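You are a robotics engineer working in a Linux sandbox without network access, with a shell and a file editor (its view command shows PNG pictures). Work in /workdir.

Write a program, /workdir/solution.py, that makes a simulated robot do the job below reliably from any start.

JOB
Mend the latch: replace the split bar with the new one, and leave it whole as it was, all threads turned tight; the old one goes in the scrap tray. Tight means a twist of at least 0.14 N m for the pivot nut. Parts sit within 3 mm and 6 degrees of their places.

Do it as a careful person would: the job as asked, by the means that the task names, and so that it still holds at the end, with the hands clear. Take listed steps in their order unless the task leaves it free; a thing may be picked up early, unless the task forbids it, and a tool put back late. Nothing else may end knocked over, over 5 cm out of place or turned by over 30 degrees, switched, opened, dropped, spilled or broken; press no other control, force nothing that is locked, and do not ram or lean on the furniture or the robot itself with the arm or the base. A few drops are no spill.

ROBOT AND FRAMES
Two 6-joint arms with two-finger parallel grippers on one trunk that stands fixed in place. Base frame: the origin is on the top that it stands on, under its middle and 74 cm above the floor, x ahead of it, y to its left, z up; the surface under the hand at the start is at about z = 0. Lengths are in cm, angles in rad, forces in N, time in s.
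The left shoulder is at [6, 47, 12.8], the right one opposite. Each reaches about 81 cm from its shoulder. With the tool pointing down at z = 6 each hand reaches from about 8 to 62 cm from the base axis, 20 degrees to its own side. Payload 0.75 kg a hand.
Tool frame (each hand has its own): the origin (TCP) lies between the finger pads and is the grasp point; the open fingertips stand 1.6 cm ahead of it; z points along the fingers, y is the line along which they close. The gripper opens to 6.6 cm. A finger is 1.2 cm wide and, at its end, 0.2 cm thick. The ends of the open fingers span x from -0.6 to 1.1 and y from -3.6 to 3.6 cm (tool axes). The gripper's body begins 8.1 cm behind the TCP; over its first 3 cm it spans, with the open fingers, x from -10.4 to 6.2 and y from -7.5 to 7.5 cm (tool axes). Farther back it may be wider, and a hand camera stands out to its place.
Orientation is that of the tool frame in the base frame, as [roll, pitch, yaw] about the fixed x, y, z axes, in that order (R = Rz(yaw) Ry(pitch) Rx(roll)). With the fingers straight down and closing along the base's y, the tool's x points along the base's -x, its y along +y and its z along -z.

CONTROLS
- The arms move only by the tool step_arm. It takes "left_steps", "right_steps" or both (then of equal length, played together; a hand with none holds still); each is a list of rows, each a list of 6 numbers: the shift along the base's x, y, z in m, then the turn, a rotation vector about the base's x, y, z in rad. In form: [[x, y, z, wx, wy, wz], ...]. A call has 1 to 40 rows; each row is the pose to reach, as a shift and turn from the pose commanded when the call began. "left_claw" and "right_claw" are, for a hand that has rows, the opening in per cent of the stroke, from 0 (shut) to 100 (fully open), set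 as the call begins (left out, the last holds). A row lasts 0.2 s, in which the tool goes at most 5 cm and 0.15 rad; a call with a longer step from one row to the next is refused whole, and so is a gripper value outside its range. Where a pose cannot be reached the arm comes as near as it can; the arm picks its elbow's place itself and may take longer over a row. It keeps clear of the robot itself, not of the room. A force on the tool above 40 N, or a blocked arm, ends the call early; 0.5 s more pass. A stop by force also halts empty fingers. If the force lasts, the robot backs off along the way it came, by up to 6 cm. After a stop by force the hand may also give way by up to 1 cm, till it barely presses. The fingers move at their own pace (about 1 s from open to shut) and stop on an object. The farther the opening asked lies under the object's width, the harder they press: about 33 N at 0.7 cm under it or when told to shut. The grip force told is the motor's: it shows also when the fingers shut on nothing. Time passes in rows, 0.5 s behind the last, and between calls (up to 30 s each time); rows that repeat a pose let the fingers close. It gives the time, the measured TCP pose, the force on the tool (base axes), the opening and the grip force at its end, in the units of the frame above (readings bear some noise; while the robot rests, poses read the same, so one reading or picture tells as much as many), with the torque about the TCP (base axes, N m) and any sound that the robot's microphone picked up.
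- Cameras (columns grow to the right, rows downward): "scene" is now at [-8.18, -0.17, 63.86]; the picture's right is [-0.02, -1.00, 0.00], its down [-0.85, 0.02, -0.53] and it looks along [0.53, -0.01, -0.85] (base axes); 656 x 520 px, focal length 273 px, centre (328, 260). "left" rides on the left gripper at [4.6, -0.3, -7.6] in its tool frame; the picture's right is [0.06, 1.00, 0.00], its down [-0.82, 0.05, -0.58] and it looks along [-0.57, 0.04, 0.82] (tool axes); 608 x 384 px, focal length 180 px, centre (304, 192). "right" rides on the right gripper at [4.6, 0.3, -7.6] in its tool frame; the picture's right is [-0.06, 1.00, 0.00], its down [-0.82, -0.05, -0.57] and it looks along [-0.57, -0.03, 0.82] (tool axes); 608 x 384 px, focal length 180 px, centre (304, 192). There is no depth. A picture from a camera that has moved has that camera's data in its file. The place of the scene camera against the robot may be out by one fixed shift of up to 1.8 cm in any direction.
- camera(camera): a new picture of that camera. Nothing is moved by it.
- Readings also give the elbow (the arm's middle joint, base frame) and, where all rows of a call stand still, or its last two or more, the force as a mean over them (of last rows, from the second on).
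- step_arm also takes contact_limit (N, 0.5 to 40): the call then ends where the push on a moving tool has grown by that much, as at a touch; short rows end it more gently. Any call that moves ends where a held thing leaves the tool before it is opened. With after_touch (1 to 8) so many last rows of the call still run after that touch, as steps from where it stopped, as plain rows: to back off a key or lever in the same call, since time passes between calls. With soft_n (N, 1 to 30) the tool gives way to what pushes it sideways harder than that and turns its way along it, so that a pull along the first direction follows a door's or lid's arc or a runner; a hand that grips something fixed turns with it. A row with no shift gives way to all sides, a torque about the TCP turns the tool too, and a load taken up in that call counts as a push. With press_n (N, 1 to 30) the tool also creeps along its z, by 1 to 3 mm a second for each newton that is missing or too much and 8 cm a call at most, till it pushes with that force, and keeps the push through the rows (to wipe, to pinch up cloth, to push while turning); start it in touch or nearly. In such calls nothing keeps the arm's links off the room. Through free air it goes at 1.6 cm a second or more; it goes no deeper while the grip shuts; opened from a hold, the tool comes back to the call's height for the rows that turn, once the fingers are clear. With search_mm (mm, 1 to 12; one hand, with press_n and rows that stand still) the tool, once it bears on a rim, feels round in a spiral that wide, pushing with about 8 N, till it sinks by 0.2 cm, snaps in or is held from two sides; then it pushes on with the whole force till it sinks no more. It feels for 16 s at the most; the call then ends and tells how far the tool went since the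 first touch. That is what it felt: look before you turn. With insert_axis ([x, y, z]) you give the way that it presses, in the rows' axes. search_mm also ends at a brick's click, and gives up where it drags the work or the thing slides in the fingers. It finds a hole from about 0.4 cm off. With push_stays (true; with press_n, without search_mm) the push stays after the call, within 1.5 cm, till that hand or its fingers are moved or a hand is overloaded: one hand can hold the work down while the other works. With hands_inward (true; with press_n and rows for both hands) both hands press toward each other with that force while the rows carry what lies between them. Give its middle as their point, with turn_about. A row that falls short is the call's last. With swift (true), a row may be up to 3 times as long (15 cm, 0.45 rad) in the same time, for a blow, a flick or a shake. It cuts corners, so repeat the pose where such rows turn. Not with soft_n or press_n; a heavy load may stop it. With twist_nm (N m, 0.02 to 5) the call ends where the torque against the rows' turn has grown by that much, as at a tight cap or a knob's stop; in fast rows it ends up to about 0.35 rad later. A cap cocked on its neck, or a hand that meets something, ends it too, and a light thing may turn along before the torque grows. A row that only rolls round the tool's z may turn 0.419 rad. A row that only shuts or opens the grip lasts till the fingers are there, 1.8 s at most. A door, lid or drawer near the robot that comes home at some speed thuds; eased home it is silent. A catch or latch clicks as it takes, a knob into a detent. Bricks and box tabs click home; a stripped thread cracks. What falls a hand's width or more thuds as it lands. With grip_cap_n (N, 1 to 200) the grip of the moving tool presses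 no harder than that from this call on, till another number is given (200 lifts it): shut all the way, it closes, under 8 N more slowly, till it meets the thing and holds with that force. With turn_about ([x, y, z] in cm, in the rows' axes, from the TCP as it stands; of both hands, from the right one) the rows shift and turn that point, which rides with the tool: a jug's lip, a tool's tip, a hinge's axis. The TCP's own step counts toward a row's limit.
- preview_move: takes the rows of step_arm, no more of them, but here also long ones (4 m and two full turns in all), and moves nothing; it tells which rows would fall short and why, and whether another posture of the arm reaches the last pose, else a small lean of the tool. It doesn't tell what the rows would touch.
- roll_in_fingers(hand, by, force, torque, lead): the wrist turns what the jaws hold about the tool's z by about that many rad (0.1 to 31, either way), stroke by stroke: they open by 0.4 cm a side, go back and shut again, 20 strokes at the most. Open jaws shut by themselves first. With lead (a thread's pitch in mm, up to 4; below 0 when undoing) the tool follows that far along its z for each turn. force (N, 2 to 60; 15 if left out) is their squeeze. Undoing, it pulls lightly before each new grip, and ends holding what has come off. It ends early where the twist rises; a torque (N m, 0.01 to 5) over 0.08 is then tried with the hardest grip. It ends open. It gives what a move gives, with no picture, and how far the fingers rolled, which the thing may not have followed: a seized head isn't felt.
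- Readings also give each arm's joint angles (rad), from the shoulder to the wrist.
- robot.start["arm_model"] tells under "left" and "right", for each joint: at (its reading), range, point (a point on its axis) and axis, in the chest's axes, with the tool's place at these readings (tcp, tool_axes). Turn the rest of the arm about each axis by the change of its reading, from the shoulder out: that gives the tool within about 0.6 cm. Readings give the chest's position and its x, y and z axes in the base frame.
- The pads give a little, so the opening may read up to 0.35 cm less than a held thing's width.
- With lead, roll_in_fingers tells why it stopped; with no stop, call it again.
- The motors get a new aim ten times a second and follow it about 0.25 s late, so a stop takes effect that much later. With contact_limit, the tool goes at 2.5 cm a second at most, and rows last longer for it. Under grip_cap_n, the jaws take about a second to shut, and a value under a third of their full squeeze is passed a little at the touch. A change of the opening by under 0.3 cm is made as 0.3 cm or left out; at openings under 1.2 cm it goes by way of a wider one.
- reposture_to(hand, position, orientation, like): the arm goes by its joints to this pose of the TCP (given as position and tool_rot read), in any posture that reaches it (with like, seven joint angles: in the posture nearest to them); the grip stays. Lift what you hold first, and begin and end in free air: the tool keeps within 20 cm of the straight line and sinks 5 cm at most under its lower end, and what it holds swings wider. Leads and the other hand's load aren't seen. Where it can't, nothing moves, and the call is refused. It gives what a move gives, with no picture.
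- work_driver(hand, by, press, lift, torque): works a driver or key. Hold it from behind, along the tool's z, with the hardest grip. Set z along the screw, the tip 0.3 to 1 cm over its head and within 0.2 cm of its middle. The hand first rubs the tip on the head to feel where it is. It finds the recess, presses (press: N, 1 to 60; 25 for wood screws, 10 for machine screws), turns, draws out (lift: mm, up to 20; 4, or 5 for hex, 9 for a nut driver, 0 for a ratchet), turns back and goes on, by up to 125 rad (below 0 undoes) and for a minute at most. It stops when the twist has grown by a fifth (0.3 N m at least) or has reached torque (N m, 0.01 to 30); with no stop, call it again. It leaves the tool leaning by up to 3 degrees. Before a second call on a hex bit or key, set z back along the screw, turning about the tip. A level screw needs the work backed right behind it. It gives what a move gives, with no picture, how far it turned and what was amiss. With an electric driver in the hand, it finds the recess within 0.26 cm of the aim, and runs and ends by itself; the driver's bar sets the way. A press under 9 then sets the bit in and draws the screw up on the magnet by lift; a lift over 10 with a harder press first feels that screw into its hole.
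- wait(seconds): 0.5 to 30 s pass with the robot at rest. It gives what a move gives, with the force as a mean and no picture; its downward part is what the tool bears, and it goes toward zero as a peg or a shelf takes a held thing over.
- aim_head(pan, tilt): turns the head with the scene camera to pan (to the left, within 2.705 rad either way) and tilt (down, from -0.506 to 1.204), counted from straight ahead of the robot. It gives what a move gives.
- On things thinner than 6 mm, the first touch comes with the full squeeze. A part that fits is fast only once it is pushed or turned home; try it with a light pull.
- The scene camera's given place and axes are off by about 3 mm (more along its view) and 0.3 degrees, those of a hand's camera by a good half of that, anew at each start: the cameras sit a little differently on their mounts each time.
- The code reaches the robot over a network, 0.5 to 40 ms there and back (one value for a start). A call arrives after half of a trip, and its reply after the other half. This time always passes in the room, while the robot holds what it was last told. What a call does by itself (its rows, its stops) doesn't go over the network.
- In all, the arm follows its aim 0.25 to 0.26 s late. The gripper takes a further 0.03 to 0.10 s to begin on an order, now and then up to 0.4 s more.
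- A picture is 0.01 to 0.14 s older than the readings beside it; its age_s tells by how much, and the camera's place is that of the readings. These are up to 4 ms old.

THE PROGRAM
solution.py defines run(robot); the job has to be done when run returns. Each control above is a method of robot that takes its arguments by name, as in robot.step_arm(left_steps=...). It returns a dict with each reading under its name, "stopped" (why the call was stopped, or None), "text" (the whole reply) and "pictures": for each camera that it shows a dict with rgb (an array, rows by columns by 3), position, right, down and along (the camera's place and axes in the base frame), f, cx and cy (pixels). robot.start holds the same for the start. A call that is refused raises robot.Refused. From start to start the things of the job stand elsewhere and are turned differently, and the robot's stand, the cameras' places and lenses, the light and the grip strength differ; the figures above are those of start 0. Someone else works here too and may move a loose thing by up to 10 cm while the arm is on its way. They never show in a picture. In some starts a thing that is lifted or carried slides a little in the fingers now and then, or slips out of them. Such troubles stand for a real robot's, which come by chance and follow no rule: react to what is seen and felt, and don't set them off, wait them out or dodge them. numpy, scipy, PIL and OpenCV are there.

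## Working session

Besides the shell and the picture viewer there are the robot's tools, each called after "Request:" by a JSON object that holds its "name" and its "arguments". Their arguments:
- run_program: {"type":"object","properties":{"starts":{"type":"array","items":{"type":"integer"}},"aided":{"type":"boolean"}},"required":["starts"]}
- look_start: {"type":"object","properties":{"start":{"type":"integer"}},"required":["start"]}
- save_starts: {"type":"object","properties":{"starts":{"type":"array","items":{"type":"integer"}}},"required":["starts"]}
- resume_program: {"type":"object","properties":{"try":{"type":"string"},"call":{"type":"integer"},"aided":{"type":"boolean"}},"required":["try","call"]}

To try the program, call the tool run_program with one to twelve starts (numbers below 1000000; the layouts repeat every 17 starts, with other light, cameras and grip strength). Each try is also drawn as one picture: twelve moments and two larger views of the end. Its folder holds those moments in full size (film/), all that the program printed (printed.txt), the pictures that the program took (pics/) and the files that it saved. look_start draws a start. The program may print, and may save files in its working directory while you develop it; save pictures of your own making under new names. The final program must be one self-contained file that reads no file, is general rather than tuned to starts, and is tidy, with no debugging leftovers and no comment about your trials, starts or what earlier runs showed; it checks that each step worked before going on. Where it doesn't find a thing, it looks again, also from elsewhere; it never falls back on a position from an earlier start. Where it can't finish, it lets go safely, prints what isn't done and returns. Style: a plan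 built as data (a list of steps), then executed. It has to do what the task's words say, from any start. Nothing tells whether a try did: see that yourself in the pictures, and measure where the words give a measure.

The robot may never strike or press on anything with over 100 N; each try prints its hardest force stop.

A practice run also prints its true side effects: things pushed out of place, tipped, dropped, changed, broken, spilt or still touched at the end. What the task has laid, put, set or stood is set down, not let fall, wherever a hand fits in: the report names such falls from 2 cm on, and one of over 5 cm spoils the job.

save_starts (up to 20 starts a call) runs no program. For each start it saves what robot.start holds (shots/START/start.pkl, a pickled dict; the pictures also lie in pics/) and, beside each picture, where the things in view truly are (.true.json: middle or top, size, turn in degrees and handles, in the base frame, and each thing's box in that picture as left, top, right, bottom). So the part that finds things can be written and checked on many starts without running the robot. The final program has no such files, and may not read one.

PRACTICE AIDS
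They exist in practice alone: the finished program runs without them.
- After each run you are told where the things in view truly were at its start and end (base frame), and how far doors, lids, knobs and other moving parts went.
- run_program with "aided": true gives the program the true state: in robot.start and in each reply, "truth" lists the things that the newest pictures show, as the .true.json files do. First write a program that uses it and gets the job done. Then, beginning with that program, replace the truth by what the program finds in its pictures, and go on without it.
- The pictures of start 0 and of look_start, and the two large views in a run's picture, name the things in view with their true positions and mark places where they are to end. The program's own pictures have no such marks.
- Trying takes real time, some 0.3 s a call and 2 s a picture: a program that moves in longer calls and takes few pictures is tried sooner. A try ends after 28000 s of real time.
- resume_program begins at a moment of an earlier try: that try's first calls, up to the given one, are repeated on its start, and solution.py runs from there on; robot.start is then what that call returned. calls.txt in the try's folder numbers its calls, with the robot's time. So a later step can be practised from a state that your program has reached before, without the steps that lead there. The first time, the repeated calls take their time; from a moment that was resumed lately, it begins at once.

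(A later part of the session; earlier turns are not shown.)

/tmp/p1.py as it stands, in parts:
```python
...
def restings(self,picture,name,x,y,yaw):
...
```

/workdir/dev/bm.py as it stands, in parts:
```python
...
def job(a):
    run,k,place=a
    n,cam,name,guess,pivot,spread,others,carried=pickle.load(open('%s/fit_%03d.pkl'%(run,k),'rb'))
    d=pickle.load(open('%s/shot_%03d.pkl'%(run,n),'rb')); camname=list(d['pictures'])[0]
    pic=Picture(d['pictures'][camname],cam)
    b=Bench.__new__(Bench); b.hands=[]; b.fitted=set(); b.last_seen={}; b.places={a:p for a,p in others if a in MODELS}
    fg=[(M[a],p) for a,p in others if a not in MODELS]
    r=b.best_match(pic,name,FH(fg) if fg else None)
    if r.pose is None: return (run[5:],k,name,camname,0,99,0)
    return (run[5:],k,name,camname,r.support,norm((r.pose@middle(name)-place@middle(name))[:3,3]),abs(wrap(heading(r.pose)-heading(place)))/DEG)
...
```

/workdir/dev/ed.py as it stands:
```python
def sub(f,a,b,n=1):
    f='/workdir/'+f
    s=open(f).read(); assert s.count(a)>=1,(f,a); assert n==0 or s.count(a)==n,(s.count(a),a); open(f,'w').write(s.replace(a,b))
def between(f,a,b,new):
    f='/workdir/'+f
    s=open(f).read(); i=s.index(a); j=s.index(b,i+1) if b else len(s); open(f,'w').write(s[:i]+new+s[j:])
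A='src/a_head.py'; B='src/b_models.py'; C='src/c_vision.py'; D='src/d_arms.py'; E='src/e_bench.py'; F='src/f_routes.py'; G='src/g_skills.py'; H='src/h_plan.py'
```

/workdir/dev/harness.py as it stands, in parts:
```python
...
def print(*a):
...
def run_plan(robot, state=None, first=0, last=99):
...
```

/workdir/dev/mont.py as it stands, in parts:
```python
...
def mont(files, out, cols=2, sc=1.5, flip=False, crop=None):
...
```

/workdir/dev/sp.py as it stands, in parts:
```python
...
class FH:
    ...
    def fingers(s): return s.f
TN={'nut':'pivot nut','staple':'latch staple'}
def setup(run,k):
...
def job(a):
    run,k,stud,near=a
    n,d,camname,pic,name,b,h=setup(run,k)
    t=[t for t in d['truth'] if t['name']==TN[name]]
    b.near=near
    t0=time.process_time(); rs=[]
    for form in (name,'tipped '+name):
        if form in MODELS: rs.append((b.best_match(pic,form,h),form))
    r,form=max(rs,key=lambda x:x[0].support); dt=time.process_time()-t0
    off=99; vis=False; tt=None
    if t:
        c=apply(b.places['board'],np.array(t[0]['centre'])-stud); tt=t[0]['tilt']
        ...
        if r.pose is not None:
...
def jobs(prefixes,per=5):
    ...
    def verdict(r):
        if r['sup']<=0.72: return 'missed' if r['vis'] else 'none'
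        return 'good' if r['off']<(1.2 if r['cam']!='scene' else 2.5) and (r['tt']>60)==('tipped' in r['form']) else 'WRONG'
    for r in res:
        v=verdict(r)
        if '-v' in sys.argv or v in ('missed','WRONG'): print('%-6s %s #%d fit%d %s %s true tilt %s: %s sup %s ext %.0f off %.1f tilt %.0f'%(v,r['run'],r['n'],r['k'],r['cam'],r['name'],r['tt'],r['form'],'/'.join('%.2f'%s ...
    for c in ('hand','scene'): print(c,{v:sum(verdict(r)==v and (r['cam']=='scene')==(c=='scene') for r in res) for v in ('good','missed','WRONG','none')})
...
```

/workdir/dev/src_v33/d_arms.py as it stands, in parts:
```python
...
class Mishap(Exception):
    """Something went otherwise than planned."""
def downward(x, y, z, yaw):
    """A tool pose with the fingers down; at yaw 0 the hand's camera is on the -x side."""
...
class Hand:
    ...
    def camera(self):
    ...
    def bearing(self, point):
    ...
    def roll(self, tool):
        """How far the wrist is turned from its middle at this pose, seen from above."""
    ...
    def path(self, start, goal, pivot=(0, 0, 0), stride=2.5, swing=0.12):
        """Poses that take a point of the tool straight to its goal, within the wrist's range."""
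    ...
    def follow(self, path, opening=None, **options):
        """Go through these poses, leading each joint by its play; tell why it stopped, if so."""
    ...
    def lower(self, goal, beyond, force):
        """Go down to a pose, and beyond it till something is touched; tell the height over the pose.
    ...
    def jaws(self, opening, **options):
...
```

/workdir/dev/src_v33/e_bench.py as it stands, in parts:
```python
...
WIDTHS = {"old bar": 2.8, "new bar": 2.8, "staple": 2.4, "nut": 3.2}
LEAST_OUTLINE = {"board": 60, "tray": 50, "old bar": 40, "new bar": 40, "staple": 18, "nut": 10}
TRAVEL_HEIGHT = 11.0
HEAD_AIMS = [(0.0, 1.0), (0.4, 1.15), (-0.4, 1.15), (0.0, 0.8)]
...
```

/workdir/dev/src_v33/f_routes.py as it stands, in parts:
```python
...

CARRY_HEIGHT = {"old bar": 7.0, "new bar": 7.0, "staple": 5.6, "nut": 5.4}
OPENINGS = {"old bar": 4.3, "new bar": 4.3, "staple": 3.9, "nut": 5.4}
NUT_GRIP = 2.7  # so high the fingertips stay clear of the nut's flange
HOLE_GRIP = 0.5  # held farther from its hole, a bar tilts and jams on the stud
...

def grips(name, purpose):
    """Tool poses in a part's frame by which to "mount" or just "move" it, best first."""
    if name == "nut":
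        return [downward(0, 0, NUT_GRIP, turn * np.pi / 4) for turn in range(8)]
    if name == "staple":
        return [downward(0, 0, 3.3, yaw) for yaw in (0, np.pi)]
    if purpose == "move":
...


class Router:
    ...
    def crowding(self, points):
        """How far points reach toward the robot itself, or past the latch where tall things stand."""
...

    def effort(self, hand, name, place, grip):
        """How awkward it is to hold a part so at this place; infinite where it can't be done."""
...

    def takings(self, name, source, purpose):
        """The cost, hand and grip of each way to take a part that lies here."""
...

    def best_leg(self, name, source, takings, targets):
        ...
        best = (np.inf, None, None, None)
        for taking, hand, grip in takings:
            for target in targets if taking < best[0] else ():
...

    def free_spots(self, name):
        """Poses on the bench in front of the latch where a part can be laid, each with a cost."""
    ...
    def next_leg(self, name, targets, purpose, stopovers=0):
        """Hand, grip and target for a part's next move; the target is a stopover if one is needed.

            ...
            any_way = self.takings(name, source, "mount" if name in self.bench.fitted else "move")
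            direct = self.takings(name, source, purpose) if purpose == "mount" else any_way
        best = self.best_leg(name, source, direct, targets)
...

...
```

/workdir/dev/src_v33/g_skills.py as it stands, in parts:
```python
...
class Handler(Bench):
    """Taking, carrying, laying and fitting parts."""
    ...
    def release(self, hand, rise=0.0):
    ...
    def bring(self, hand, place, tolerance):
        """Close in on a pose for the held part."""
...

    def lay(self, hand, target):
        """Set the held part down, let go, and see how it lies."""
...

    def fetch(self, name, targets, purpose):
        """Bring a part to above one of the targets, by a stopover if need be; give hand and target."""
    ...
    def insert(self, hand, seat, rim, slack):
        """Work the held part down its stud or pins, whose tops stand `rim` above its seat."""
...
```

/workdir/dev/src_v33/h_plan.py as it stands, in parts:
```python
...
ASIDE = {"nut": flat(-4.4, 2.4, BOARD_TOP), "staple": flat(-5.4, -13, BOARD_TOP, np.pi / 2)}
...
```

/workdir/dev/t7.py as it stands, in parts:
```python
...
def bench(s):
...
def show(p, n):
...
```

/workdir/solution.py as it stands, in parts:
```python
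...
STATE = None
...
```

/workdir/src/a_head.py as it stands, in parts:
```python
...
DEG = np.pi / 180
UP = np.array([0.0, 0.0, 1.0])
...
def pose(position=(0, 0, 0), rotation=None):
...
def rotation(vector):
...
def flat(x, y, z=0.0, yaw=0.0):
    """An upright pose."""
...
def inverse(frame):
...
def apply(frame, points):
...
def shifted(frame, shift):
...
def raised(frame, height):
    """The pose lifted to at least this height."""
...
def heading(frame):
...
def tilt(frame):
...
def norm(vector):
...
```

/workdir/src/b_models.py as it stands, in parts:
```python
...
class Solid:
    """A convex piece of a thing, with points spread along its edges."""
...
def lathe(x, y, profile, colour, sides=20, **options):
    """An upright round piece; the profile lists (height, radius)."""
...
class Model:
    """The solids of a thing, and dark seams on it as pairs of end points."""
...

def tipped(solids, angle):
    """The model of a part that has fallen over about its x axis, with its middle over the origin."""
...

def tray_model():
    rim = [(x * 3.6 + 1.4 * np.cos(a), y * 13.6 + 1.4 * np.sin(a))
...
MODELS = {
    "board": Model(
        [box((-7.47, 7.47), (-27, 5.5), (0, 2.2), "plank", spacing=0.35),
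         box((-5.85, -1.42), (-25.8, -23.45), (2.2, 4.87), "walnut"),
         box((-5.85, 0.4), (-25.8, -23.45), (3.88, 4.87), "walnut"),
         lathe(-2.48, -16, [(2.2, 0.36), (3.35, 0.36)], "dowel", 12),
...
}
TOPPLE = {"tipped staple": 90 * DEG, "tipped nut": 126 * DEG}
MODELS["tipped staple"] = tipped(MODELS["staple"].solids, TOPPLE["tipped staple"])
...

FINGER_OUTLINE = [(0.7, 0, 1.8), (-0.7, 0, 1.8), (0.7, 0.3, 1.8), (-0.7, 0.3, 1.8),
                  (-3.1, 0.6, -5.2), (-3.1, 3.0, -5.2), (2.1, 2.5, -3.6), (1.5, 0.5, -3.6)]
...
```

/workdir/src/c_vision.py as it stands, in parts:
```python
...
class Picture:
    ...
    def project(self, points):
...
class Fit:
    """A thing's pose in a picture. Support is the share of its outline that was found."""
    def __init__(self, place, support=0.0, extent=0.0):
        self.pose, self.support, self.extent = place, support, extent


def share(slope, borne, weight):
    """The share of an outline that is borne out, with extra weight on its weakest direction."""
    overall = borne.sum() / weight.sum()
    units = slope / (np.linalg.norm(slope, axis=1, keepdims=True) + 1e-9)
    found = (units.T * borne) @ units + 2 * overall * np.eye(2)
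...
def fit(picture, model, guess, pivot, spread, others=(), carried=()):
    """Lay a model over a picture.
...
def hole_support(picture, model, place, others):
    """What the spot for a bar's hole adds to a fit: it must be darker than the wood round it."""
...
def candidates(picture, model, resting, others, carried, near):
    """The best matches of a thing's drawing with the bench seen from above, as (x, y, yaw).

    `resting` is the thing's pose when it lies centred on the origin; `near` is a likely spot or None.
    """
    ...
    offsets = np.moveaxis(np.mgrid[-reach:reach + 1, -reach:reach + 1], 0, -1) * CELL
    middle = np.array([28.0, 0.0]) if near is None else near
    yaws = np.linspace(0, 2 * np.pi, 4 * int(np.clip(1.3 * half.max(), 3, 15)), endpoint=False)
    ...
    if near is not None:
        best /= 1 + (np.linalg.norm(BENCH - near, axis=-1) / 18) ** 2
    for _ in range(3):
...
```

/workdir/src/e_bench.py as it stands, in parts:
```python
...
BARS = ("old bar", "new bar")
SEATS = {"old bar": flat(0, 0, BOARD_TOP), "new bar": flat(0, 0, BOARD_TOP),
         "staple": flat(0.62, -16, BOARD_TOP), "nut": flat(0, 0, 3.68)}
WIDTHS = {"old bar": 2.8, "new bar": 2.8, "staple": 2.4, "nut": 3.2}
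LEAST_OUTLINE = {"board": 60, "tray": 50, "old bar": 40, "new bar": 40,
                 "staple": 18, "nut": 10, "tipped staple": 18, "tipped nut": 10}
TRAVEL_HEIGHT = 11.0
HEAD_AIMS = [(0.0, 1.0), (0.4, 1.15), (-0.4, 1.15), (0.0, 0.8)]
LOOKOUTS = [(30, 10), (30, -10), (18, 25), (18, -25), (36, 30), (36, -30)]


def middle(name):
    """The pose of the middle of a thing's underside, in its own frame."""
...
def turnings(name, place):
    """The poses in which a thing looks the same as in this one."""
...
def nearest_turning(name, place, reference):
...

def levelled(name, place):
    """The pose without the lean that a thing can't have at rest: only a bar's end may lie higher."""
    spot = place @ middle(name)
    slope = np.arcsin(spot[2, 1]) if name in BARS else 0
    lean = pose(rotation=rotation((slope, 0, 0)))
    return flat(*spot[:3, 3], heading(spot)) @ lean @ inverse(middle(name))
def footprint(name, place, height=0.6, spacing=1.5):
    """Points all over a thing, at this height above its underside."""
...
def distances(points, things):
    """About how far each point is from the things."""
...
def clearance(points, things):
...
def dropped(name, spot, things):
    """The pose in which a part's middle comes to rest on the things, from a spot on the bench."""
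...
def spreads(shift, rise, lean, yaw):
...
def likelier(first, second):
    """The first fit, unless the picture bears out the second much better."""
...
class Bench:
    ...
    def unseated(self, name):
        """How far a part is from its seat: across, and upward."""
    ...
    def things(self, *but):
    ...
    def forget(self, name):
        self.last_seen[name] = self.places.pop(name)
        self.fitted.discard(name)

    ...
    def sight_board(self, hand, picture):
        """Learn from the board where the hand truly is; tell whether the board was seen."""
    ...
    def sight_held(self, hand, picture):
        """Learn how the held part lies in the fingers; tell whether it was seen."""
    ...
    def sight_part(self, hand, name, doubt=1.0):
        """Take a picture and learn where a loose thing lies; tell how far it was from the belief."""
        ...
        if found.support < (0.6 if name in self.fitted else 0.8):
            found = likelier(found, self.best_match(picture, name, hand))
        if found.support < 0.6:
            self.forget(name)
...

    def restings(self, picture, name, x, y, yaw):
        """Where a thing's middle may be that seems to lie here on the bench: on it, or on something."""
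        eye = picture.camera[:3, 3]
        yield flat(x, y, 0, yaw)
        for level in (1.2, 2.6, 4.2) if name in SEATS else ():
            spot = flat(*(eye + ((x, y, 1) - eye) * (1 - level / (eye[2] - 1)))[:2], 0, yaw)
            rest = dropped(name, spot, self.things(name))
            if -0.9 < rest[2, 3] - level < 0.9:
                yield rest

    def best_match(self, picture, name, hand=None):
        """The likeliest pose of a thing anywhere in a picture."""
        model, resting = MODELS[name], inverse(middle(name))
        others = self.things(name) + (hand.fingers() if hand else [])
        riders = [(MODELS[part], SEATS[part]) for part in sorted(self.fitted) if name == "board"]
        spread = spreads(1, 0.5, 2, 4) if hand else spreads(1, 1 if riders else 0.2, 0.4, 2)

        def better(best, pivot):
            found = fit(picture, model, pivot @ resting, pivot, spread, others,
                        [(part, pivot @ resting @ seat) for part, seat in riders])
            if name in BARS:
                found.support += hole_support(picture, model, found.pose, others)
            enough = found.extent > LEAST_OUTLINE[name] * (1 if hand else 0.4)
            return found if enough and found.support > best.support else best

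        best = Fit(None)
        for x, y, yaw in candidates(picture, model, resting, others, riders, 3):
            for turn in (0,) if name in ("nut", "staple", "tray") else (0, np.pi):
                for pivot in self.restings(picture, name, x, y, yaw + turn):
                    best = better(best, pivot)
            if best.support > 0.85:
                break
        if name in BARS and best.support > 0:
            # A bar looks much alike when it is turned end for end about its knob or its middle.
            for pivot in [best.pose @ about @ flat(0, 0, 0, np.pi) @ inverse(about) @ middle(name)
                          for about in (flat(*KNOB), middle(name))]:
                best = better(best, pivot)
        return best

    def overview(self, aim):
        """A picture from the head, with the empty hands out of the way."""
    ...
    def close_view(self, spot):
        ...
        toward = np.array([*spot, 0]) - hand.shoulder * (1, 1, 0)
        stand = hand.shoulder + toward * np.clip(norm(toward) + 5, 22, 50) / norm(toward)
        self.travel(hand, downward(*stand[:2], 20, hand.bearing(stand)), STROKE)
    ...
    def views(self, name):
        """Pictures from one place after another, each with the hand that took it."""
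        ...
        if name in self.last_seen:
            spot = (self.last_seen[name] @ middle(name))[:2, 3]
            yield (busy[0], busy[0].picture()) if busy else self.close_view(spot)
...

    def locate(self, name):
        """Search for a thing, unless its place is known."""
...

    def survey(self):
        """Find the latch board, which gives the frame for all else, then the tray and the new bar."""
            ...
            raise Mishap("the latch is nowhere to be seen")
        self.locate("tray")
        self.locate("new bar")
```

```bash
cd /workdir && cat > /tmp/e.py <<'EOF'
import sys; sys.path.insert(0,'dev')
from ed import *
between(B,'def tipped(solids','def tray_model','''def lying(corners, turn):
    """The pose in which a thing rests in the middle of the origin, once turned by a rotation vector."""
    corners = corners @ rotation(turn).T
    low, high = corners.min(0), corners.max(0)
    return pose(-np.append((low + high)[:2] / 2, low[2]), rotation(turn))


def fallen_model(solids, turn):
    place = lying(Model(solids).corners, turn)
    return Model([Solid(apply(place, solid.corners), solid.colour) for solid in solids])


''')
between(B,'TOPPLE = {','FINGER_OUTLINE','''
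# A part that has fallen over counts as a thing of its own; turning its +x side up leads toward upright.
FALLEN = {"tipped staple": "staple", "upended staple": "staple", "tipped nut": "nut"}
MODELS["tipped staple"] = fallen_model(MODELS["staple"].solids, (90 * DEG, 0, 0))
MODELS["upended staple"] = fallen_model(MODELS["staple"].solids, (0, 90 * DEG, 0))
MODELS["tipped nut"] = fallen_model([lathe(0, 0, [(0, 1.88), (0.35, 1.88)], "walnut"),
                                     lathe(0, 0, [(0.35, 1.5), (2.1, 1.6), (2.5, 1.25)], "walnut")],
                                    (0, 115 * DEG, 0))

''')
between(E,'WIDTHS = {','TRAVEL_HEIGHT','''LEAST_OUTLINE = {"board": 60, "tray": 50, "old bar": 40, "new bar": 40, "staple": 18, "nut": 10}
''')
sub(E,'def middle(name):','''def forms(name):
    """The names of a thing for all ways in which it may lie, upright first."""
    part = FALLEN.get(name, name)
    return [part] + [form for form in FALLEN if FALLEN[form] == part]


def small(name):
    return len(forms(name)) > 1


def middle(name):''')
between(E,'def levelled(name','    spot = place @ middle','''def levelled(name, place):
    """The pose without the slight lean that a thing can't have at rest, except along a bar."""
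    if small(name) and tilt(place) > 8 * DEG:
        return place
''')
sub(E,'''        self.last_seen[name] = self.places.pop(name)
''','''        self.last_seen[forms(name)[0]] = self.places.pop(name) @ middle(name)
''')
sub(E,'''            found = likelier(found, self.best_match(picture, name, hand))
''','''            form, match = self.search(picture, name, hand, pivot)
            if form == name:
                found = likelier(found, match)
            elif match.support > max(found.support + 0.15, CONVINCING):
                self.forget(name)
                self.places[form] = match.pose
                raise Mishap(f"what seemed to be the {name} is the {form}")
''')
sub(E,'TRAVEL_HEIGHT = 11.0','CONVINCING = 0.72\nTRAVEL_HEIGHT = 11.0')
between(E,'    def restings','        if name in BARS and best.support > 0:','''    def restings(self, picture, name, x, y, yaw):
        """Where a thing's middle may be that seems to lie here on the bench: on it, or on something."""
        eye = picture.camera[:3, 3]
        yield flat(x, y, 0, yaw)
        for level in (1.2, 2.2, 3.2, 4.2) if small(name) else (1.2, 2.6, 4.2) if name in BARS else ():
            spot = flat(*(eye + ((x, y, 1) - eye) * (1 - level / (eye[2] - 1)))[:2], 0, yaw)
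            rest = dropped(name, spot, self.things(*forms(name)))
            if small(name) and rest[2, 3] > level - 0.6:
                yield raised(spot, level)
            elif name in BARS and abs(rest[2, 3] - level) < 0.9:
                yield rest

    def best_match(self, picture, name, hand=None, near=None):
        """The likeliest pose of a thing anywhere in a picture."""
        model, resting = MODELS[name], inverse(middle(name))
        others = self.things(*forms(name)) + (hand.fingers() if hand else [])
        riders = [(MODELS[part], SEATS[part]) for part in sorted(self.fitted) if name == "board"]
        spread = (spreads(1, 0.4, 8, 10) if small(name) else spreads(1, 0.5, 2, 4) if hand
                  else spreads(1, 1 if riders else 0.2, 0.4, 2))

        def better(best, pivot):
            found = fit(picture, model, pivot @ resting, pivot, spread, others,
                        [(part, pivot @ resting @ seat) for part, seat in riders])
            if name in BARS:
                found.support += hole_support(picture, model, found.pose, others)
            enough = found.extent > LEAST_OUTLINE[forms(name)[0]] * (1 if hand else 0.4)
            has_room = np.median(distances(footprint(name, found.pose), others)) > 0
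            return found if enough and has_room and found.support > best.support else best

        best = Fit(None)
        for x, y, yaw in candidates(picture, model, resting, others, riders, near):
            for turn in (0,) if len(turnings(name, resting)) > 1 else (0, np.pi):
                for pivot in self.restings(picture, name, x, y, yaw + turn):
                    best = better(best, pivot)
            if best.support > 0.85:
                break
''')
sub(E,'''    def overview(self, aim):''','''    def search(self, picture, name, hand, near):
        """The likeliest of a thing's forms in a picture, and its fit."""
        fits = {form: self.best_match(picture, form, hand, near) for form in forms(name)}
        form = max(fits, key=lambda one: fits[one].support - 0.1 * (one in FALLEN))
        return form, fits[form]

    def overview(self, aim):''')
sub(E,'norm(toward) + 5, 22, 50','norm(toward) + 2, 22, 50')
sub(E,'spot = (self.last_seen[name] @ middle(name))[:2, 3]','spot = self.last_seen[name][:2, 3]')
between(E,'    def locate(self','    def survey','''    def find(self, name):
        """Search for a thing, unless its place is known; tell in which of its forms it lies."""
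        for form in forms(name):
            if form in self.places:
                return form
        near = self.last_seen.get(name)
        for hand, picture in self.views(name):
            form, found = self.search(picture, name, hand, near)
            if found.support > CONVINCING:
                self.places[form] = nearest_turning(form, found.pose, found.pose if near is None else near)
                if form in SEATS and self.unseated(form)[0] < 0.5 and self.unseated(form)[1] < 2.2:
                    self.fitted.add(form)
                return form
        raise Mishap(f"the {name} is nowhere to be seen")

''')
sub(E,'''        self.locate("tray")
        self.locate("new bar")''','''        self.find("tray")
        self.find("new bar")''')
sub(C,'''; `near` is a likely spot or None.''','''; `near` is a likely pose or None.''')
sub(C,'middle = np.array([28.0, 0.0]) if near is None else near','middle = np.array([28.0, 0.0]) if near is None else near[:2, 3]')
sub(C,'BENCH - near, axis=-1','BENCH - middle, axis=-1')
# offline tools
sub('dev/sp.py','''    t0=time.process_time(); rs=[]
    for form in (name,'tipped '+name):
        if form in MODELS: rs.append((b.best_match(pic,form,h),form))
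    r,form=max(rs,key=lambda x:x[0].support); dt=time.process_time()-t0''','''    t0=time.process_time(); rs=[]
    for form in forms(name): rs.append((b.best_match(pic,form,h,flat(*near)),form))
    r,form=max(rs,key=lambda x:x[0].support-0.1*(x[1] in FALLEN)); dt=time.process_time()-t0''')
sub('dev/sp.py',"(r['tt']>60)==('tipped' in r['form'])","(r['tt']>60)==(r['form'] in FALLEN)")
sub('dev/bm.py',"r=b.best_match(pic,name,FH(fg) if fg else None)","r=b.best_match(pic,name,FH(fg) if fg else None,shifted(place@middle(name),np.append(np.random.default_rng(k).uniform(-7,7,2),0)) if fg else None)")
EOF
python3 /tmp/e.py && export OMP_NUM_THREADS=1 OPENBLAS_NUM_THREADS=1 && time python3 dev/sp.py 033 | cut -c1-150; time python3 dev/bm.py 030
```

```text
WRONG  033_start10 #138 fit54 left staple true tilt 90: tipped staple sup 0.29/0.90/0.24 ext 22 off 4.1 tilt 2
WRONG  033_start11 #99 fit33 left nut true tilt 27: tipped nut sup 0.00/0.94 ext 13 off 1.2 tilt 4
WRONG  033_start15 #370 fit289 scene nut true tilt 0: nut sup 1.00/0.98 ext 5 off 2.9 tilt 1
WRONG  033_start15 #388 fit298 scene nut true tilt 0: nut sup 1.00/0.98 ext 5 off 2.9 tilt 1
WRONG  033_start15 #390 fit301 scene nut true tilt 0: nut sup 1.00/0.97 ext 5 off 2.8 tilt 1
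WRONG  033_start15 #392 fit304 scene nut true tilt 0: nut sup 1.00/0.91 ext 6 off 3.1 tilt 1
WRONG  033_start15 #418 fit328 scene nut true tilt 0: nut sup 1.00/0.96 ext 5 off 2.9 tilt 1
WRONG  033_start3 #95 fit19 left nut true tilt 0: nut sup 0.92/0.46 ext 17 off 1.3 tilt 2
WRONG  033_start3 #98 fit24 scene nut true tilt 0: nut sup 0.83/0.63 ext 8 off 2.6 tilt 1
missed 033_start8 #89 fit19 left nut true tilt 126: nut sup 0.64/0.60 ext 12 off 0.6 tilt 3
WRONG  033_start8 #92 fit24 scene nut true tilt 126: nut sup 0.85/0.74 ext 8 off 1.8 tilt 2
missed 033_start8 #97 fit36 left nut true tilt 126: nut sup 0.65/0.57 ext 13 off 0.7 tilt 1
WRONG  033_start8 #100 fit41 scene nut true tilt 126: nut sup 0.83/0.70 ext 8 off 1.0 tilt 2
hand {'good': 48, 'missed': 2, 'WRONG': 3, 'none': 1}
scene {'good': 25, 'missed': 0, 'WRONG': 8, 'none': 0}
mean s 5.1
97 good 95 not found 2 wrong 0
real	3m49.643s
user	7m20.186s
sys	0m4.080s

real	2m22.621s
user	4m29.597s
sys	0m5.592s
```

```bash
cd /workdir && export OMP_NUM_THREADS=1 OPENBLAS_NUM_THREADS=1 && cat > dev/spv.py <<'EOF'
"""spv.py RUN:FIT ...: draw the best match of each form"""
import sys; sys.path.insert(0,'dev')
from sp import *
import sp
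from mont import mont
ims=[]
_fit=sp.fit
def lf(picture, model, guess, pivot, spread, *a):
    r=_fit(picture, model, guess, pivot, spread, *a)
    if '-v' in sys.argv: print('    ',[k for k in MODELS if MODELS[k] is model][0],np.round(pivot[:3,3],1),'%.0f'%(heading(pivot)/DEG),'-> sup %.2f ext %.0f'%(r.support,r.extent),np.round(r.pose[:3,3],1),'tilt %.0f'%(tilt(r.pose)/DEG))
    return r
sp.fit=lf
for a in sys.argv[1:]:
    if a[0]=='-': continue
    run,k=a.split(':'); j=[j for j in jobs(run) if j[1]==int(k) and j[0]=='runs/'+run][0]
    n,d,camname,pic,name,b,h=setup(j[0],j[1])
    t=[t for t in d['truth'] if t['name']==TN[name]][0]; c=apply(b.places['board'],np.array(t['centre'])-j[2]); print(a,np.round(c,1),t['tilt'])
    for form in forms(name)[:2]:
        r=b.best_match(pic,form,h,flat(*j[3]))
        px,dep=pic.project(c[None]); cc=px[0].astype(int); hw=int(max(25,pic.f*6/dep[0])); sc=380/(2*hw)
        im=np.pad(np.clip(pic.rgb[...,::-1]-6,0,255).astype('u1'),((200,200),(200,200),(0,0)))[cc[1]+200-hw:cc[1]+200+hw,cc[0]+200-hw:cc[0]+200+hw]
        im=cv2.resize(im,(380,380),interpolation=cv2.INTER_CUBIC)
        if hasattr(r,'debug'):
            o,p0,dist,st,miss=r.debug
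            for p,nn,dd,s,m in zip(p0,o.normal,dist,st,miss):
                q=(p+nn*(dd-m)-cc+hw+.5)*sc-.5
                cv2.circle(im,tuple(q.astype(int)),2,(0,255,0) if s>.5 and abs(m)<1.3 else ((0,0,255) if s<=.5 else (255,0,255)),-1)
        cv2.putText(im,'%s %s %.2f e%.0f'%(a[4:],form,r.support,r.extent),(4,16),0,0.5,(0,255,255),1); ims.append(im)
mont(ims,'v/a.png',4,1)
EOF
python3 dev/spv.py 033_start8:36 033_start8:19 033_start11:33 033_start15:298 -v | cut -c1-120 | head -120
```

```text
033_start8:36 [32.3  3.3  4. ] 126
     nut [32.9  2.8  0. ] 0 -> sup 0.77 ext 5 [33.   2.4  0. ] tilt 1
     nut [32.8  3.   1.2] 0 -> sup 0.65 ext 7 [32.7  2.6  1.2] tilt 2
     nut [32.6  3.2  2.2] 0 -> sup 0.65 ext 13 [32.6  3.   2.2] tilt 1
     nut [23.  -7.5  0. ] -150 -> sup 0.10 ext 2 [24.8 -6.7 -0.2] tilt 3
     nut [23.3 -6.8  1.2] -150 -> sup 0.09 ext 2 [25.1 -5.6  1. ] tilt 4
     nut [48.2  9.1  0. ] 0 -> sup 0.27 ext 4 [46.6  8.8 -0.2] tilt 2
     nut [46.7  9.   2.2] 0 -> sup 0.11 ext 2 [46.4  8.8  2.2] tilt 0
     tipped nut [32.9  2.8  0. ] -60 -> sup 0.52 ext 10 [33.1  2.7  0. ] tilt 1
     tipped nut [32.8  3.   1.2] -60 -> sup 0.58 ext 16 [32.8  3.1  1.2] tilt 2
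     tipped nut [32.6  3.2  2.2] -60 -> sup 0.57 ext 17 [32.7  3.1  2.2] tilt 2
     tipped nut [32.9  2.8  0. ] 120 -> sup 0.48 ext 8 [32.6  3.  -0. ] tilt 2
     tipped nut [32.8  3.   1.2] 120 -> sup 0.40 ext 9 [32.4  3.   1.2] tilt 2
     tipped nut [32.6  3.2  2.2] 120 -> sup 0.40 ext 10 [32.6  3.5  2.2] tilt 1
     tipped nut [23.  -7.5  0. ] -150 -> sup 0.15 ext 5 [23.4 -6.3 -0.1] tilt 5
     tipped nut [23.3 -6.8  1.2] -150 -> sup 0.14 ext 4 [23.7 -5.7  1.1] tilt 5
     tipped nut [23.  -7.5  0. ] 30 -> sup 0.18 ext 5 [24.2 -6.8 -0.1] tilt 3
     tipped nut [23.3 -6.8  1.2] 30 -> sup 0.18 ext 5 [22.7 -6.9  1.3] tilt 5
     tipped nut [48.7  9.1  0. ] 120 -> sup 0.21 ext 5 [48.6  9.4 -0. ] tilt 1
     tipped nut [48.7  9.1  0. ] -60 -> sup 0.39 ext 8 [46.2  8.7 -0.2] tilt 6
033_start8:19 [32.3  3.3  4. ] 126
     nut [32.9  2.8  0. ] 0 -> sup 0.74 ext 5 [32.9  2.4  0. ] tilt 1
     nut [32.9  3.1  1.2] 0 -> sup 0.62 ext 7 [32.8  2.7  1.2] tilt 1
     nut [32.8  3.3  2.2] 0 -> sup 0.64 ext 12 [32.6  3.2  2.3] tilt 3
     nut [49.1 -0.3  0. ] -150 -> sup 0.09 ext 1 [48.5 -0.7 -0. ] tilt 0
     nut [23.5 -8.   0. ] -150 -> sup 0.10 ext 2 [25.  -6.8 -0.2] tilt 3
     nut [23.8 -7.3  1.2] -150 -> sup 0.09 ext 2 [25.4 -5.8  1. ] tilt 3
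     tipped nut [32.9  2.8  0. ] -60 -> sup 0.53 ext 10 [33.   2.7 -0. ] tilt 2
     tipped nut [32.9  3.1  1.2] -60 -> sup 0.60 ext 16 [32.7  3.   1.2] tilt 2
     tipped nut [32.8  3.3  2.2] -60 -> sup 0.60 ext 16 [32.6  3.3  2.2] tilt 4
     tipped nut [32.9  2.8  0. ] 120 -> sup 0.51 ext 8 [32.5  3.   0. ] tilt 2
     tipped nut [32.9  3.1  1.2] 120 -> sup 0.38 ext 9 [33.   3.2  1.2] tilt 2
     tipped nut [32.8  3.3  2.2] 120 -> sup 0.42 ext 10 [33.   3.4  2.2] tilt 2
     tipped nut [48.7 -0.3  0. ] -60 -> sup 0.29 ext 6 [46.4 -0.9 -0.2] tilt 6
     tipped nut [48.7 -0.3  0. ] 120 -> sup 0.09 ext 1 [47.9 -0.6 -0.1] tilt 2
     tipped nut [23.5 -8.   0. ] -150 -> sup 0.17 ext 5 [23.6 -6.5 -0.1] tilt 6
     tipped nut [23.8 -7.3  1.2] -150 -> sup 0.15 ext 5 [24.  -5.9  1.1] tilt 6
     tipped nut [23.5 -8.   0. ] 30 -> sup 0.14 ext 4 [22.6 -8.   0.1] tilt 4
     tipped nut [23.8 -7.3  1.2] 30 -> sup 0.16 ext 5 [23.  -7.3  1.3] tilt 4
033_start11:33 [33.8 20.2  4.1] 27
     nut [45.1 25.3  0. ] 0 -> sup 0.13 ext 2 [45.2 25.  -0. ] tilt 1
     nut [44.4 24.6  1.2] 0 -> sup 0.16 ext 6 [47.  23.9  1.5] tilt 3
     nut [43.8 24.   2.2] 0 -> sup 0.18 ext 7 [46.  23.6  2.5] tilt 3
     nut [35.2 19.9  0. ] 0 -> sup 0.00 ext 0 [35.2 19.9  0. ] tilt 0
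     nut [34.9 19.4  1.2] 0 -> sup 0.00 ext 0 [34.9 19.4  1.2] tilt 0
     nut [34.7 19.   2.2] 0 -> sup 0.27 ext 5 [35.1 18.9  2.2] tilt 2
     nut [34.5 18.7  3.2] 0 -> sup 0.31 ext 7 [35.  19.1  3.2] tilt 0
     nut [42.4 25.8  0. ] 0 -> sup 0.13 ext 2 [44.7 26.2  0.3] tilt 3
     nut [41.8 25.   1.2] 0 -> sup 0.06 ext 1 [42.  25.   1.2] tilt 0
     nut [41.3 24.4  2.2] 0 -> sup 0.16 ext 3 [41.1 25.7  2.3] tilt 2
     tipped nut [34.7 19.9  0. ] -90 -> sup 0.60 ext 5 [34.4 20.3  0. ] tilt 2
     tipped nut [34.5 19.4  1.2] -90 -> sup 0.56 ext 10 [34.3 19.8  1.2] tilt 2
     tipped nut [34.3 19.   2.2] -90 -> sup 0.52 ext 9 [34.1 19.4  2.2] tilt 2
     tipped nut [34.1 18.7  3.2] -90 -> sup 0.54 ext 10 [33.8 19.   3.2] tilt 3
     tipped nut [34.7 19.9  0. ] 90 -> sup 0.52 ext 5 [35.  19.8 -0. ] tilt 1
     tipped nut [34.5 19.4  1.2] 90 -> sup 0.37 ext 6 [33.8 19.5  1.2] tilt 2
     tipped nut [34.3 19.   2.2] 90 -> sup 0.92 ext 13 [33.9 20.   2.2] tilt 5
     tipped nut [34.1 18.7  3.2] 90 -> sup 0.94 ext 13 [33.7 19.7  3.2] tilt 4
033_start15:298 [37.9 17.4  5.7] 0
     nut [41.  18.6  0. ] 0 -> sup 0.00 ext 0 [41.  18.6  0. ] tilt 0
     nut [40.1 18.2  1.2] 0 -> sup 0.00 ext 0 [40.1 18.2  1.2] tilt 0
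     nut [39.3 17.9  2.2] 0 -> sup 1.00 ext 5 [39.6 18.1  2.3] tilt 1
     nut [38.5 17.6  3.2] 0 -> sup 0.97 ext 9 [38.9 17.8  3.2] tilt 1
     nut [37.8 17.3  4.2] 0 -> sup 0.96 ext 9 [38.1 17.5  4.2] tilt 0
     tipped nut [40.6 18.1  0. ] 30 -> sup 0.99 ext 10 [41.1 18.7  0.1] tilt 5
     tipped nut [39.6 17.8  1.2] 30 -> sup 0.98 ext 11 [40.1 18.3  1.3] tilt 4
     tipped nut [38.9 17.5  2.2] 30 -> sup 0.97 ext 13 [39.3 18.   2.3] tilt 4
     tipped nut [38.1 17.2  3.2] 30 -> sup 0.97 ext 14 [38.4 17.7  3.3] tilt 4
     tipped nut [37.3 16.9  4.2] 30 -> sup 0.98 ext 15 [37.7 17.4  4.3] tilt 4
     tipped nut [40.6 18.1  0. ] -150 -> sup 0.78 ext 6 [41.  18.4  0.1] tilt 2
     tipped nut [39.6 17.8  1.2] -150 -> sup 0.78 ext 7 [38.7 17.7  1.1] tilt 4
     tipped nut [38.9 17.5  2.2] -150 -> sup 0.70 ext 8 [39.2 17.7  2.3] tilt 2
     tipped nut [38.1 17.2  3.2] -150 -> sup 0.70 ext 9 [38.3 17.4  3.2] tilt 2
     tipped nut [37.3 16.9  4.2] -150 -> sup 0.76 ext 9 [37.4 17.1  4.2] tilt 2
```

View /workdir/v/a.png

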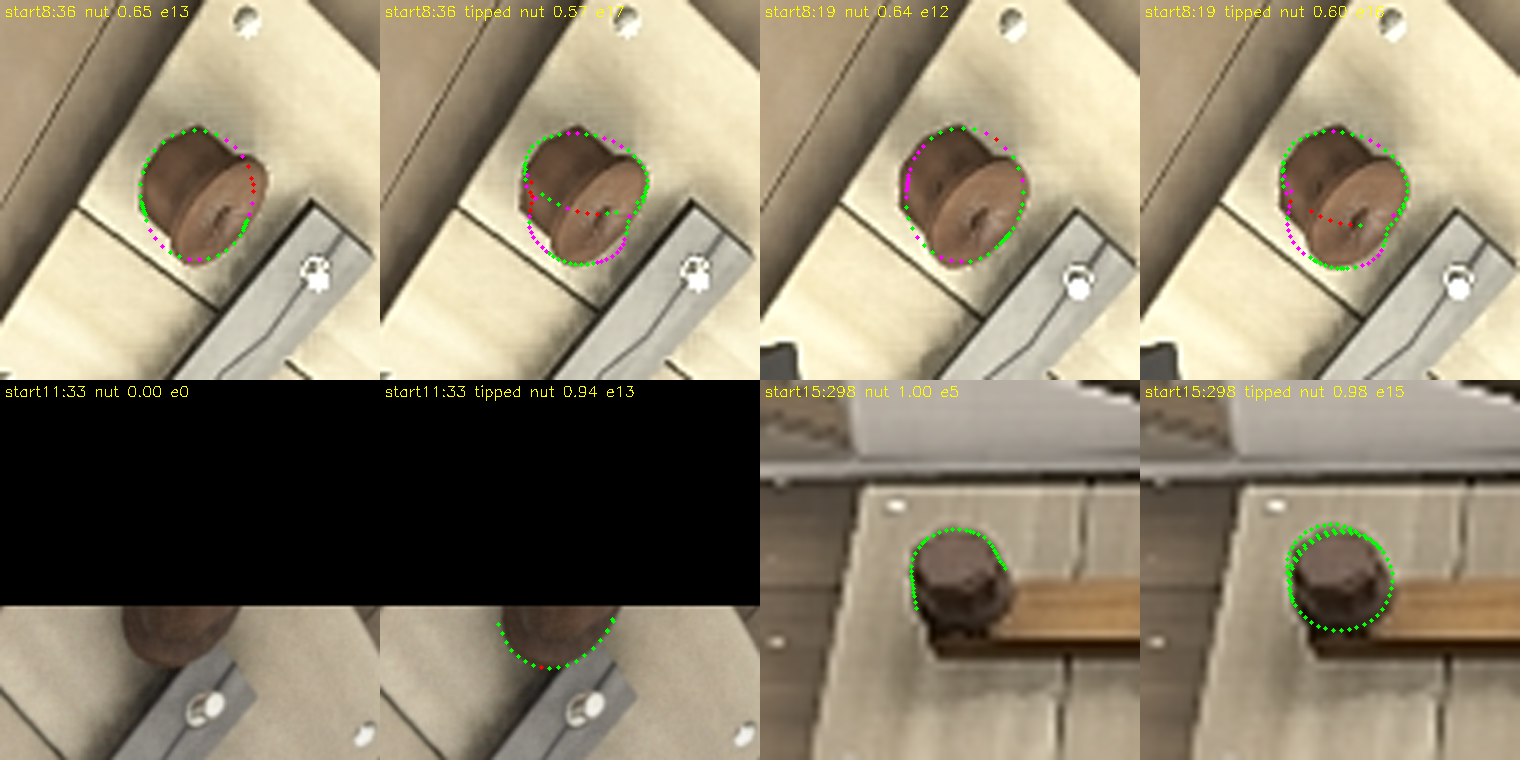

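```bash
cd /workdir && cat > /tmp/e.py <<'EOF'
import sys; sys.path.insert(0,'dev')
from ed import *
sub(B,'115 * DEG','120 * DEG')
sub(E,'''"staple": 18, "nut": 10}
''','''"staple": 18, "nut": 10,
                 "tipped staple": 28, "upended staple": 28, "tipped nut": 17}
# The search tells which way round a thing lies only up to so many turns.
TURNS_IN_DOUBT = {"board": 2, "old bar": 2, "new bar": 2,
                  "tipped staple": 2, "upended staple": 4, "tipped nut": 6}
''')
sub(E,'LEAST_OUTLINE[forms(name)[0]]','LEAST_OUTLINE[name]')
sub(E,'''            for turn in (0,) if len(turnings(name, resting)) > 1 else (0, np.pi):''','''            for turn in np.linspace(0, 2 * np.pi, TURNS_IN_DOUBT.get(name, 1), endpoint=False):''')
sub(E,'spreads(1, 0.4, 8, 10)','spreads(1, 0.4, 8, 15)')
sub(E,'found.support > best.support else best','found.merit > best.merit else best')
sub(C,'''        self.pose, self.support, self.extent = place, support, extent
''','''        self.pose, self.support, self.extent = place, support, extent

    @property
    def merit(self):
        """The support, less a little where it rests on a short outline."""
        return self.support - 0.8 / (self.extent + 1)
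''')
sub(E,'fits[one].support - 0.1','fits[one].merit - 0.1')
sub('dev/sp.py','x[0].support-0.1','x[0].merit-0.1')
EOF
python3 /tmp/e.py && export OMP_NUM_THREADS=1 OPENBLAS_NUM_THREADS=1 && time python3 dev/sp.py 033 | cut -c1-150
```

```text
missed 033_start11 #90 fit19 left nut true tilt 27: tipped nut sup 0.57/0.70 ext 22 off 0.1 tilt 4
WRONG  033_start11 #97 fit29 scene nut true tilt 27: tipped nut sup 0.82/0.93 ext 19 off 1.5 tilt 3
WRONG  033_start15 #390 fit301 scene nut true tilt 0: nut sup 1.00/0.98 ext 5 off 2.8 tilt 1
WRONG  033_start3 #95 fit19 left nut true tilt 0: nut sup 0.92/0.00 ext 17 off 1.3 tilt 2
WRONG  033_start3 #98 fit24 scene nut true tilt 0: nut sup 0.83/0.69 ext 8 off 2.6 tilt 1
WRONG  033_start8 #92 fit24 scene nut true tilt 126: nut sup 0.84/0.79 ext 8 off 1.8 tilt 2
WRONG  033_start8 #100 fit41 scene nut true tilt 126: nut sup 0.84/0.84 ext 8 off 1.3 tilt 1
hand {'good': 49, 'missed': 1, 'WRONG': 1, 'none': 3}
scene {'good': 28, 'missed': 0, 'WRONG': 5, 'none': 0}
mean s 7.3
real	5m22.979s
user	10m30.858s
sys	0m3.860s
```

```bash
cd /workdir && cat > /tmp/e.py <<'EOF'
import sys; sys.path.insert(0,'dev')
from ed import *
between(F,'CARRY_HEIGHT = {','NUT_GRIP','''WIDTHS = {"old bar": 2.8, "new bar": 2.8, "staple": 2.4, "nut": 3.2,
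          "tipped staple": 2.7, "upended staple": 2.4, "tipped nut": 3.2}
OPENINGS = {"old bar": 4.3, "new bar": 4.3, "staple": 3.9, "nut": 5.4,
            "tipped staple": 4.8, "upended staple": 4.6, "tipped nut": 5.6}
CARRY_HEIGHT = {"old bar": 7.0, "new bar": 7.0, "staple": 5.6, "nut": 5.4, **dict.fromkeys(FALLEN, 8.0)}
PINCH = {"tipped staple": (3.1, 0, 1.6), "upended staple": (0.3, 0, 7.3), "tipped nut": (0.4, 0, 1.7)}
GRIPPER_BODY = [(x, y, -8.1) for x in (-10.4, 6.2) for y in np.linspace(-7.5, 7.5, 7)]
''')
between(F,'def grips(name','    if name == "nut":','''def grips(name, purpose):
    """Tool poses in a part's frame by which to "mount", "right" or just "move" it, best first."""
    if name in FALLEN:
        return [pose(PINCH[name], rotation((0, lean * DEG, 0))) @ downward(0, 0, 0.9, yaw)
                for lean in ((45, 52, 38) if purpose == "right" else (0,)) for yaw in (0, np.pi)]
''')
between(F,'    def effort(self','    def takings','''    def hindrance(self, hand, name, tool):
        """What stands against leaning the tool so: things near its body, and the wrist's range."""
        body = apply(tool, GRIPPER_BODY)
        room = min(clearance(body, self.bench.things(name)), body[:, 2].min())
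        inward = -tool[:3, 2] @ rotation(UP * hand.bearing(tool[:3, 3]))[:, 0]
        return 3 * max(0, 2 - room) + self.crowding(body) + 10 * max(0, inward - 0.2)

    def effort(self, hand, name, place, grip):
        """How awkward it is to hold a part so at this place; infinite where it can't be done."""
        tool = place @ grip
        strain = hand.strain(raised(place, CARRY_HEIGHT[name]) @ grip)
        if strain > 1:
            return np.inf
        outside = [(x * (0.7 + 0.25 * rise), y * (OPENINGS[name] / 2 + 0.3 + 0.4 * rise), 1.6 - rise)
                   for x in (-1, 0, 1) for y in (-1, 1) for rise in (0.9, 1.7, 2.5)]
        room = clearance(apply(tool, outside), self.bench.things(name))
        trunk = np.hypot(*apply(tool, [(-10.4, 0, 0), (0, 0, 0), (6.2, 0, 0)])[:, :2].T).min()
        return (strain ** 2 + 0.03 * abs(hand.roll(tool))
                + 10 * max(0, 0.6 - room) + 0.3 * max(0, 11 - trunk) + max(0, 12 - norm(tool[:2, 3]))
                + (self.hindrance(hand, name, tool) if tilt(tool) < 150 * DEG else 0))

''')
sub(F,'for taking, hand, grip in takings:','for taking, hand, grip in sorted(takings, key=lambda one: one[0]):')
sub(F,'''            direct = self.takings(name, source, purpose) if purpose == "mount" else any_way''','''            direct = any_way if purpose == "move" else self.takings(name, source, purpose)''')
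between(G,'    def lay(self','    def fetch','''    def set_down(self, hand, target):
        """Lower the held part till it bears, and let go."""
        picture = hand.picture()
        self.sight_board(hand, picture)
        self.sight_held(hand, picture)
        self.bring(hand, shifted(target, UP * 3), 0.3)
        if hand.lower(target @ inverse(hand.hold), 0.9, 8) > 0.8:
            raise Mishap(f"something is in the way of the {hand.held}")
        self.release(hand, 5)

    def lay(self, hand, target):
        """Set the held part down, and see how it lies."""
        name = hand.held
        self.set_down(hand, target)
        spot = self.places[name] @ middle(name)
        self.places[name] = flat(*spot[:2, 3], target[2, 3], heading(spot)) @ inverse(middle(name))
        self.sight_part(hand, name, 0.6)

    def locate(self, name):
        """Find a thing; if it has fallen over, give it quarter turns on a free spot till it stands."""
        for _ in range(4):
            form = self.find(name)
            if form == name:
                return
            spots = sorted(self.router.free_spots(name),
                           key=lambda one: one[1] + 0.01 * norm((one[0] - self.place(form))[:2, 3]))
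            turn = lying(MODELS[form].corners, (0, -90 * DEG, 0))
            self.set_down(*self.fetch(form, [spot @ turn for spot, _ in spots[:54]], "right"))
            self.forget(form)
        raise Mishap(f"the {name} does not stay upright")

''')
EOF
python3 /tmp/e.py && cat > dev/t13.py <<'EOF'
# offline test of the router for fallen parts
import sys; sys.path.insert(0,'dev')
from t7 import *
rng=np.random.default_rng(1)
for s in range(0,17,2):
  for form in FALLEN:
    b=bench(s); name=FALLEN[form]; board=b.places['board']
    b.places['nut']=board@ASIDE['nut']; b.fitted.clear(); b.places.pop(name)
    for _ in range(100):
        spot=board@flat(rng.uniform(-13,5),rng.uniform(-20,4),0,rng.uniform(0,6.3)); p=dropped(form,spot,b.things())
        if p[2,3]<2.4 and clearance(footprint(form,p),[t for t in b.things('board')])>0.2: break
    b.places[form]=p; t0=time.time()
    spots=sorted(b.router.free_spots(name),key=lambda one: one[1]+0.01*norm((one[0]-b.place(form))[:2,3]))
    turn=lying(MODELS[form].corners,(0,-90*DEG,0)); targets=[q@turn for q,_ in spots[:54]]; out=[]
    for k in range(3):
        h,g,t=b.router.next_leg(form,targets,'right',k)
        src=b.places[form]
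        out.append('%s lean %.0f e %.1f/%.1f ->%s'%(h.name[0],180-tilt(g)/DEG,b.router.effort(h,form,src,g),b.router.effort(h,form,t,g),show(t,form)))
        b.places[form]=t
        if any(t is x for x in targets): break
    print(s,form,show(p,form),'z%.1f'%p[2,3],' | '.join(out),'%.1fs'%(time.time()-t0))
EOF
export OMP_NUM_THREADS=1 OPENBLAS_NUM_THREADS=1; time python3 dev/t13.py
```

```text
0 tipped staple (25,16,-166°) z0.0 l lean 45 e 0.0/0.0 ->(13,20,-160°) 0.5s
0 upended staple (31,17,109°) z2.2 l lean 52 e 0.0/0.0 ->(26,23,40°) 0.6s
0 tipped nut (28,4,-89°) z2.2 l lean 0 e 0.0/0.0 ->(20,4,-100°) | r lean 52 e 0.0/0.1 ->(25,0,0°) 38.0s
2 tipped staple (30,2,-10°) z2.2 l lean 0 e 0.5/0.0 ->(14,4,-60°) | r lean 45 e 0.0/0.0 ->(21,-8,-20°) 5.0s
2 upended staple (34,10,-88°) z2.2 r lean 45 e 0.2/0.0 ->(19,20,60°) 0.3s
2 tipped nut (27,18,-113°) z1.4 l lean 0 e 0.0/0.0 ->(17,20,-140°) | l lean 38 e 0.1/0.0 ->(17,18,-100°) 21.1s
4 tipped staple (28,-0,-51°) z2.2 r lean 38 e 0.0/0.1 ->(27,-12,-20°) 0.4s
4 upended staple (30,-2,-127°) z2.2 r lean 52 e 0.0/0.1 ->(27,-12,0°) 0.5s
4 tipped nut (29,13,-69°) z2.2 l lean 0 e 0.0/0.1 ->(23,16,-160°) | l lean 38 e 0.1/0.0 ->(23,18,-100°) 10.4s
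6 tipped staple (25,-6,-28°) z0.0 r lean 0 e 5.1/0.0 ->(14,-8,0°) | r lean 45 e 0.1/0.1 ->(21,-12,0°) 6.9s
6 upended staple (29,-4,76°) z2.2 l lean 45 e 0.1/0.0 ->(27,4,0°) 0.5s
6 tipped nut (28,-13,114°) z2.2 l lean 52 e 0.0/0.1 ->(25,-9,-20°) 0.3s
8 tipped staple (25,-11,152°) z1.4 r lean 45 e 0.0/0.0 ->(13,-12,160°) 0.5s
8 upended staple (27,-2,137°) z0.0 l lean 52 e 0.0/0.6 ->(16,-8,-60°) 0.6s
8 tipped nut (31,-4,71°) z2.2 l lean 38 e 0.1/0.1 ->(25,9,20°) 0.5s
10 tipped staple (26,-11,-85°) z0.0 r lean 0 e 1.6/0.0 ->(23,-4,-100°) | r lean 45 e 0.0/0.0 ->(15,-20,-20°) 4.5s
10 upended staple (32,-1,165°) z2.2 l lean 45 e 0.1/0.0 ->(22,-4,-100°) 0.6s
10 tipped nut (31,-6,133°) z2.2 r lean 45 e 0.4/0.0 ->(18,1,140°) 0.6s
12 tipped staple (27,-7,102°) z0.0 l lean 38 e 2.7/0.2 ->(18,-13,-40°) 1.2s
12 upended staple (30,-4,-152°) z2.2 r lean 45 e 0.1/0.0 ->(12,-4,120°) 0.5s
12 tipped nut (42,7,-74°) z2.2 l lean 0 e 2.6/0.0 ->(23,8,-140°) | l lean 38 e 0.0/0.0 ->(23,6,-100°) 17.4s
14 tipped staple (42,8,107°) z2.2 l lean 38 e 10.4/0.0 ->(21,21,40°) 0.8s
14 upended staple (28,7,84°) z0.0 l lean 52 e 0.0/0.1 ->(23,23,40°) 0.4s
14 tipped nut (30,7,-20°) z2.2 l lean 0 e 0.0/0.1 ->(14,20,40°) | l lean 52 e 0.0/0.0 ->(19,17,20°) 8.7s
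16 tipped staple (28,2,-86°) z2.2 r lean 52 e 4.7/0.1 ->(15,-16,0°) 0.7s
16 upended staple (31,-7,138°) z2.2 r lean 45 e 0.4/0.0 ->(28,12,60°) 0.4s
16 tipped nut (32,-10,6°) z2.2 r lean 0 e 0.0/0.1 ->(14,-20,-40°) | r lean 52 e 0.0/0.1 ->(19,-20,0°) 8.8s
real	2m12.600s
user	2m12.184s
sys	0m0.224s
```

```bash
cd /workdir && cat > dev/topple.py <<'EOF'
WHAT = ('nut', 'staple')
_carry = Handler.carry
_done = set()
def carry(self, hand, target):
    name = hand.held
    key = (name, 'new bar' in self.fitted)
    if name in WHAT and key not in _done:
        _done.add(key)
        board = self.places['board']
        spot = apply(board, (RNG.uniform(-11, -3), RNG.uniform(-18, 0), 0))
        up = raised(hand.tool, 11)
        side = RNG.choice([-1, 1])
        goal = downward(*spot[:2], 9.5, hand.bearing(spot) + RNG.uniform(-0.5, 0.5))
        lean = goal @ pose(rotation=rotation((side * RNG.uniform(55, 65) * DEG, 0, 0)))
        hand.follow(hand.path(hand.tool, up) + hand.path(up, raised(goal, 11)) + hand.path(raised(goal, 11), lean))
        print('!! test topple of', name, 'at', self.place(name)[:3, 3])
        held, hand.held = hand.held, None
        hand.jaws(6.6); hand.follow(hand.path(hand.tool, raised(goal, 12)))
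        hand.held = held; hand.jaws(0)
    _carry(self, hand, target)
Handler.carry = carry
def run(robot):
    global RNG
    RNG = np.random.default_rng(int(robot.start['pictures']['scene']['rgb'].sum()))
    run_plan(robot, STATE)
EOF
python3 dev/build.py dev/topple.py
```

```text
(no output)
```

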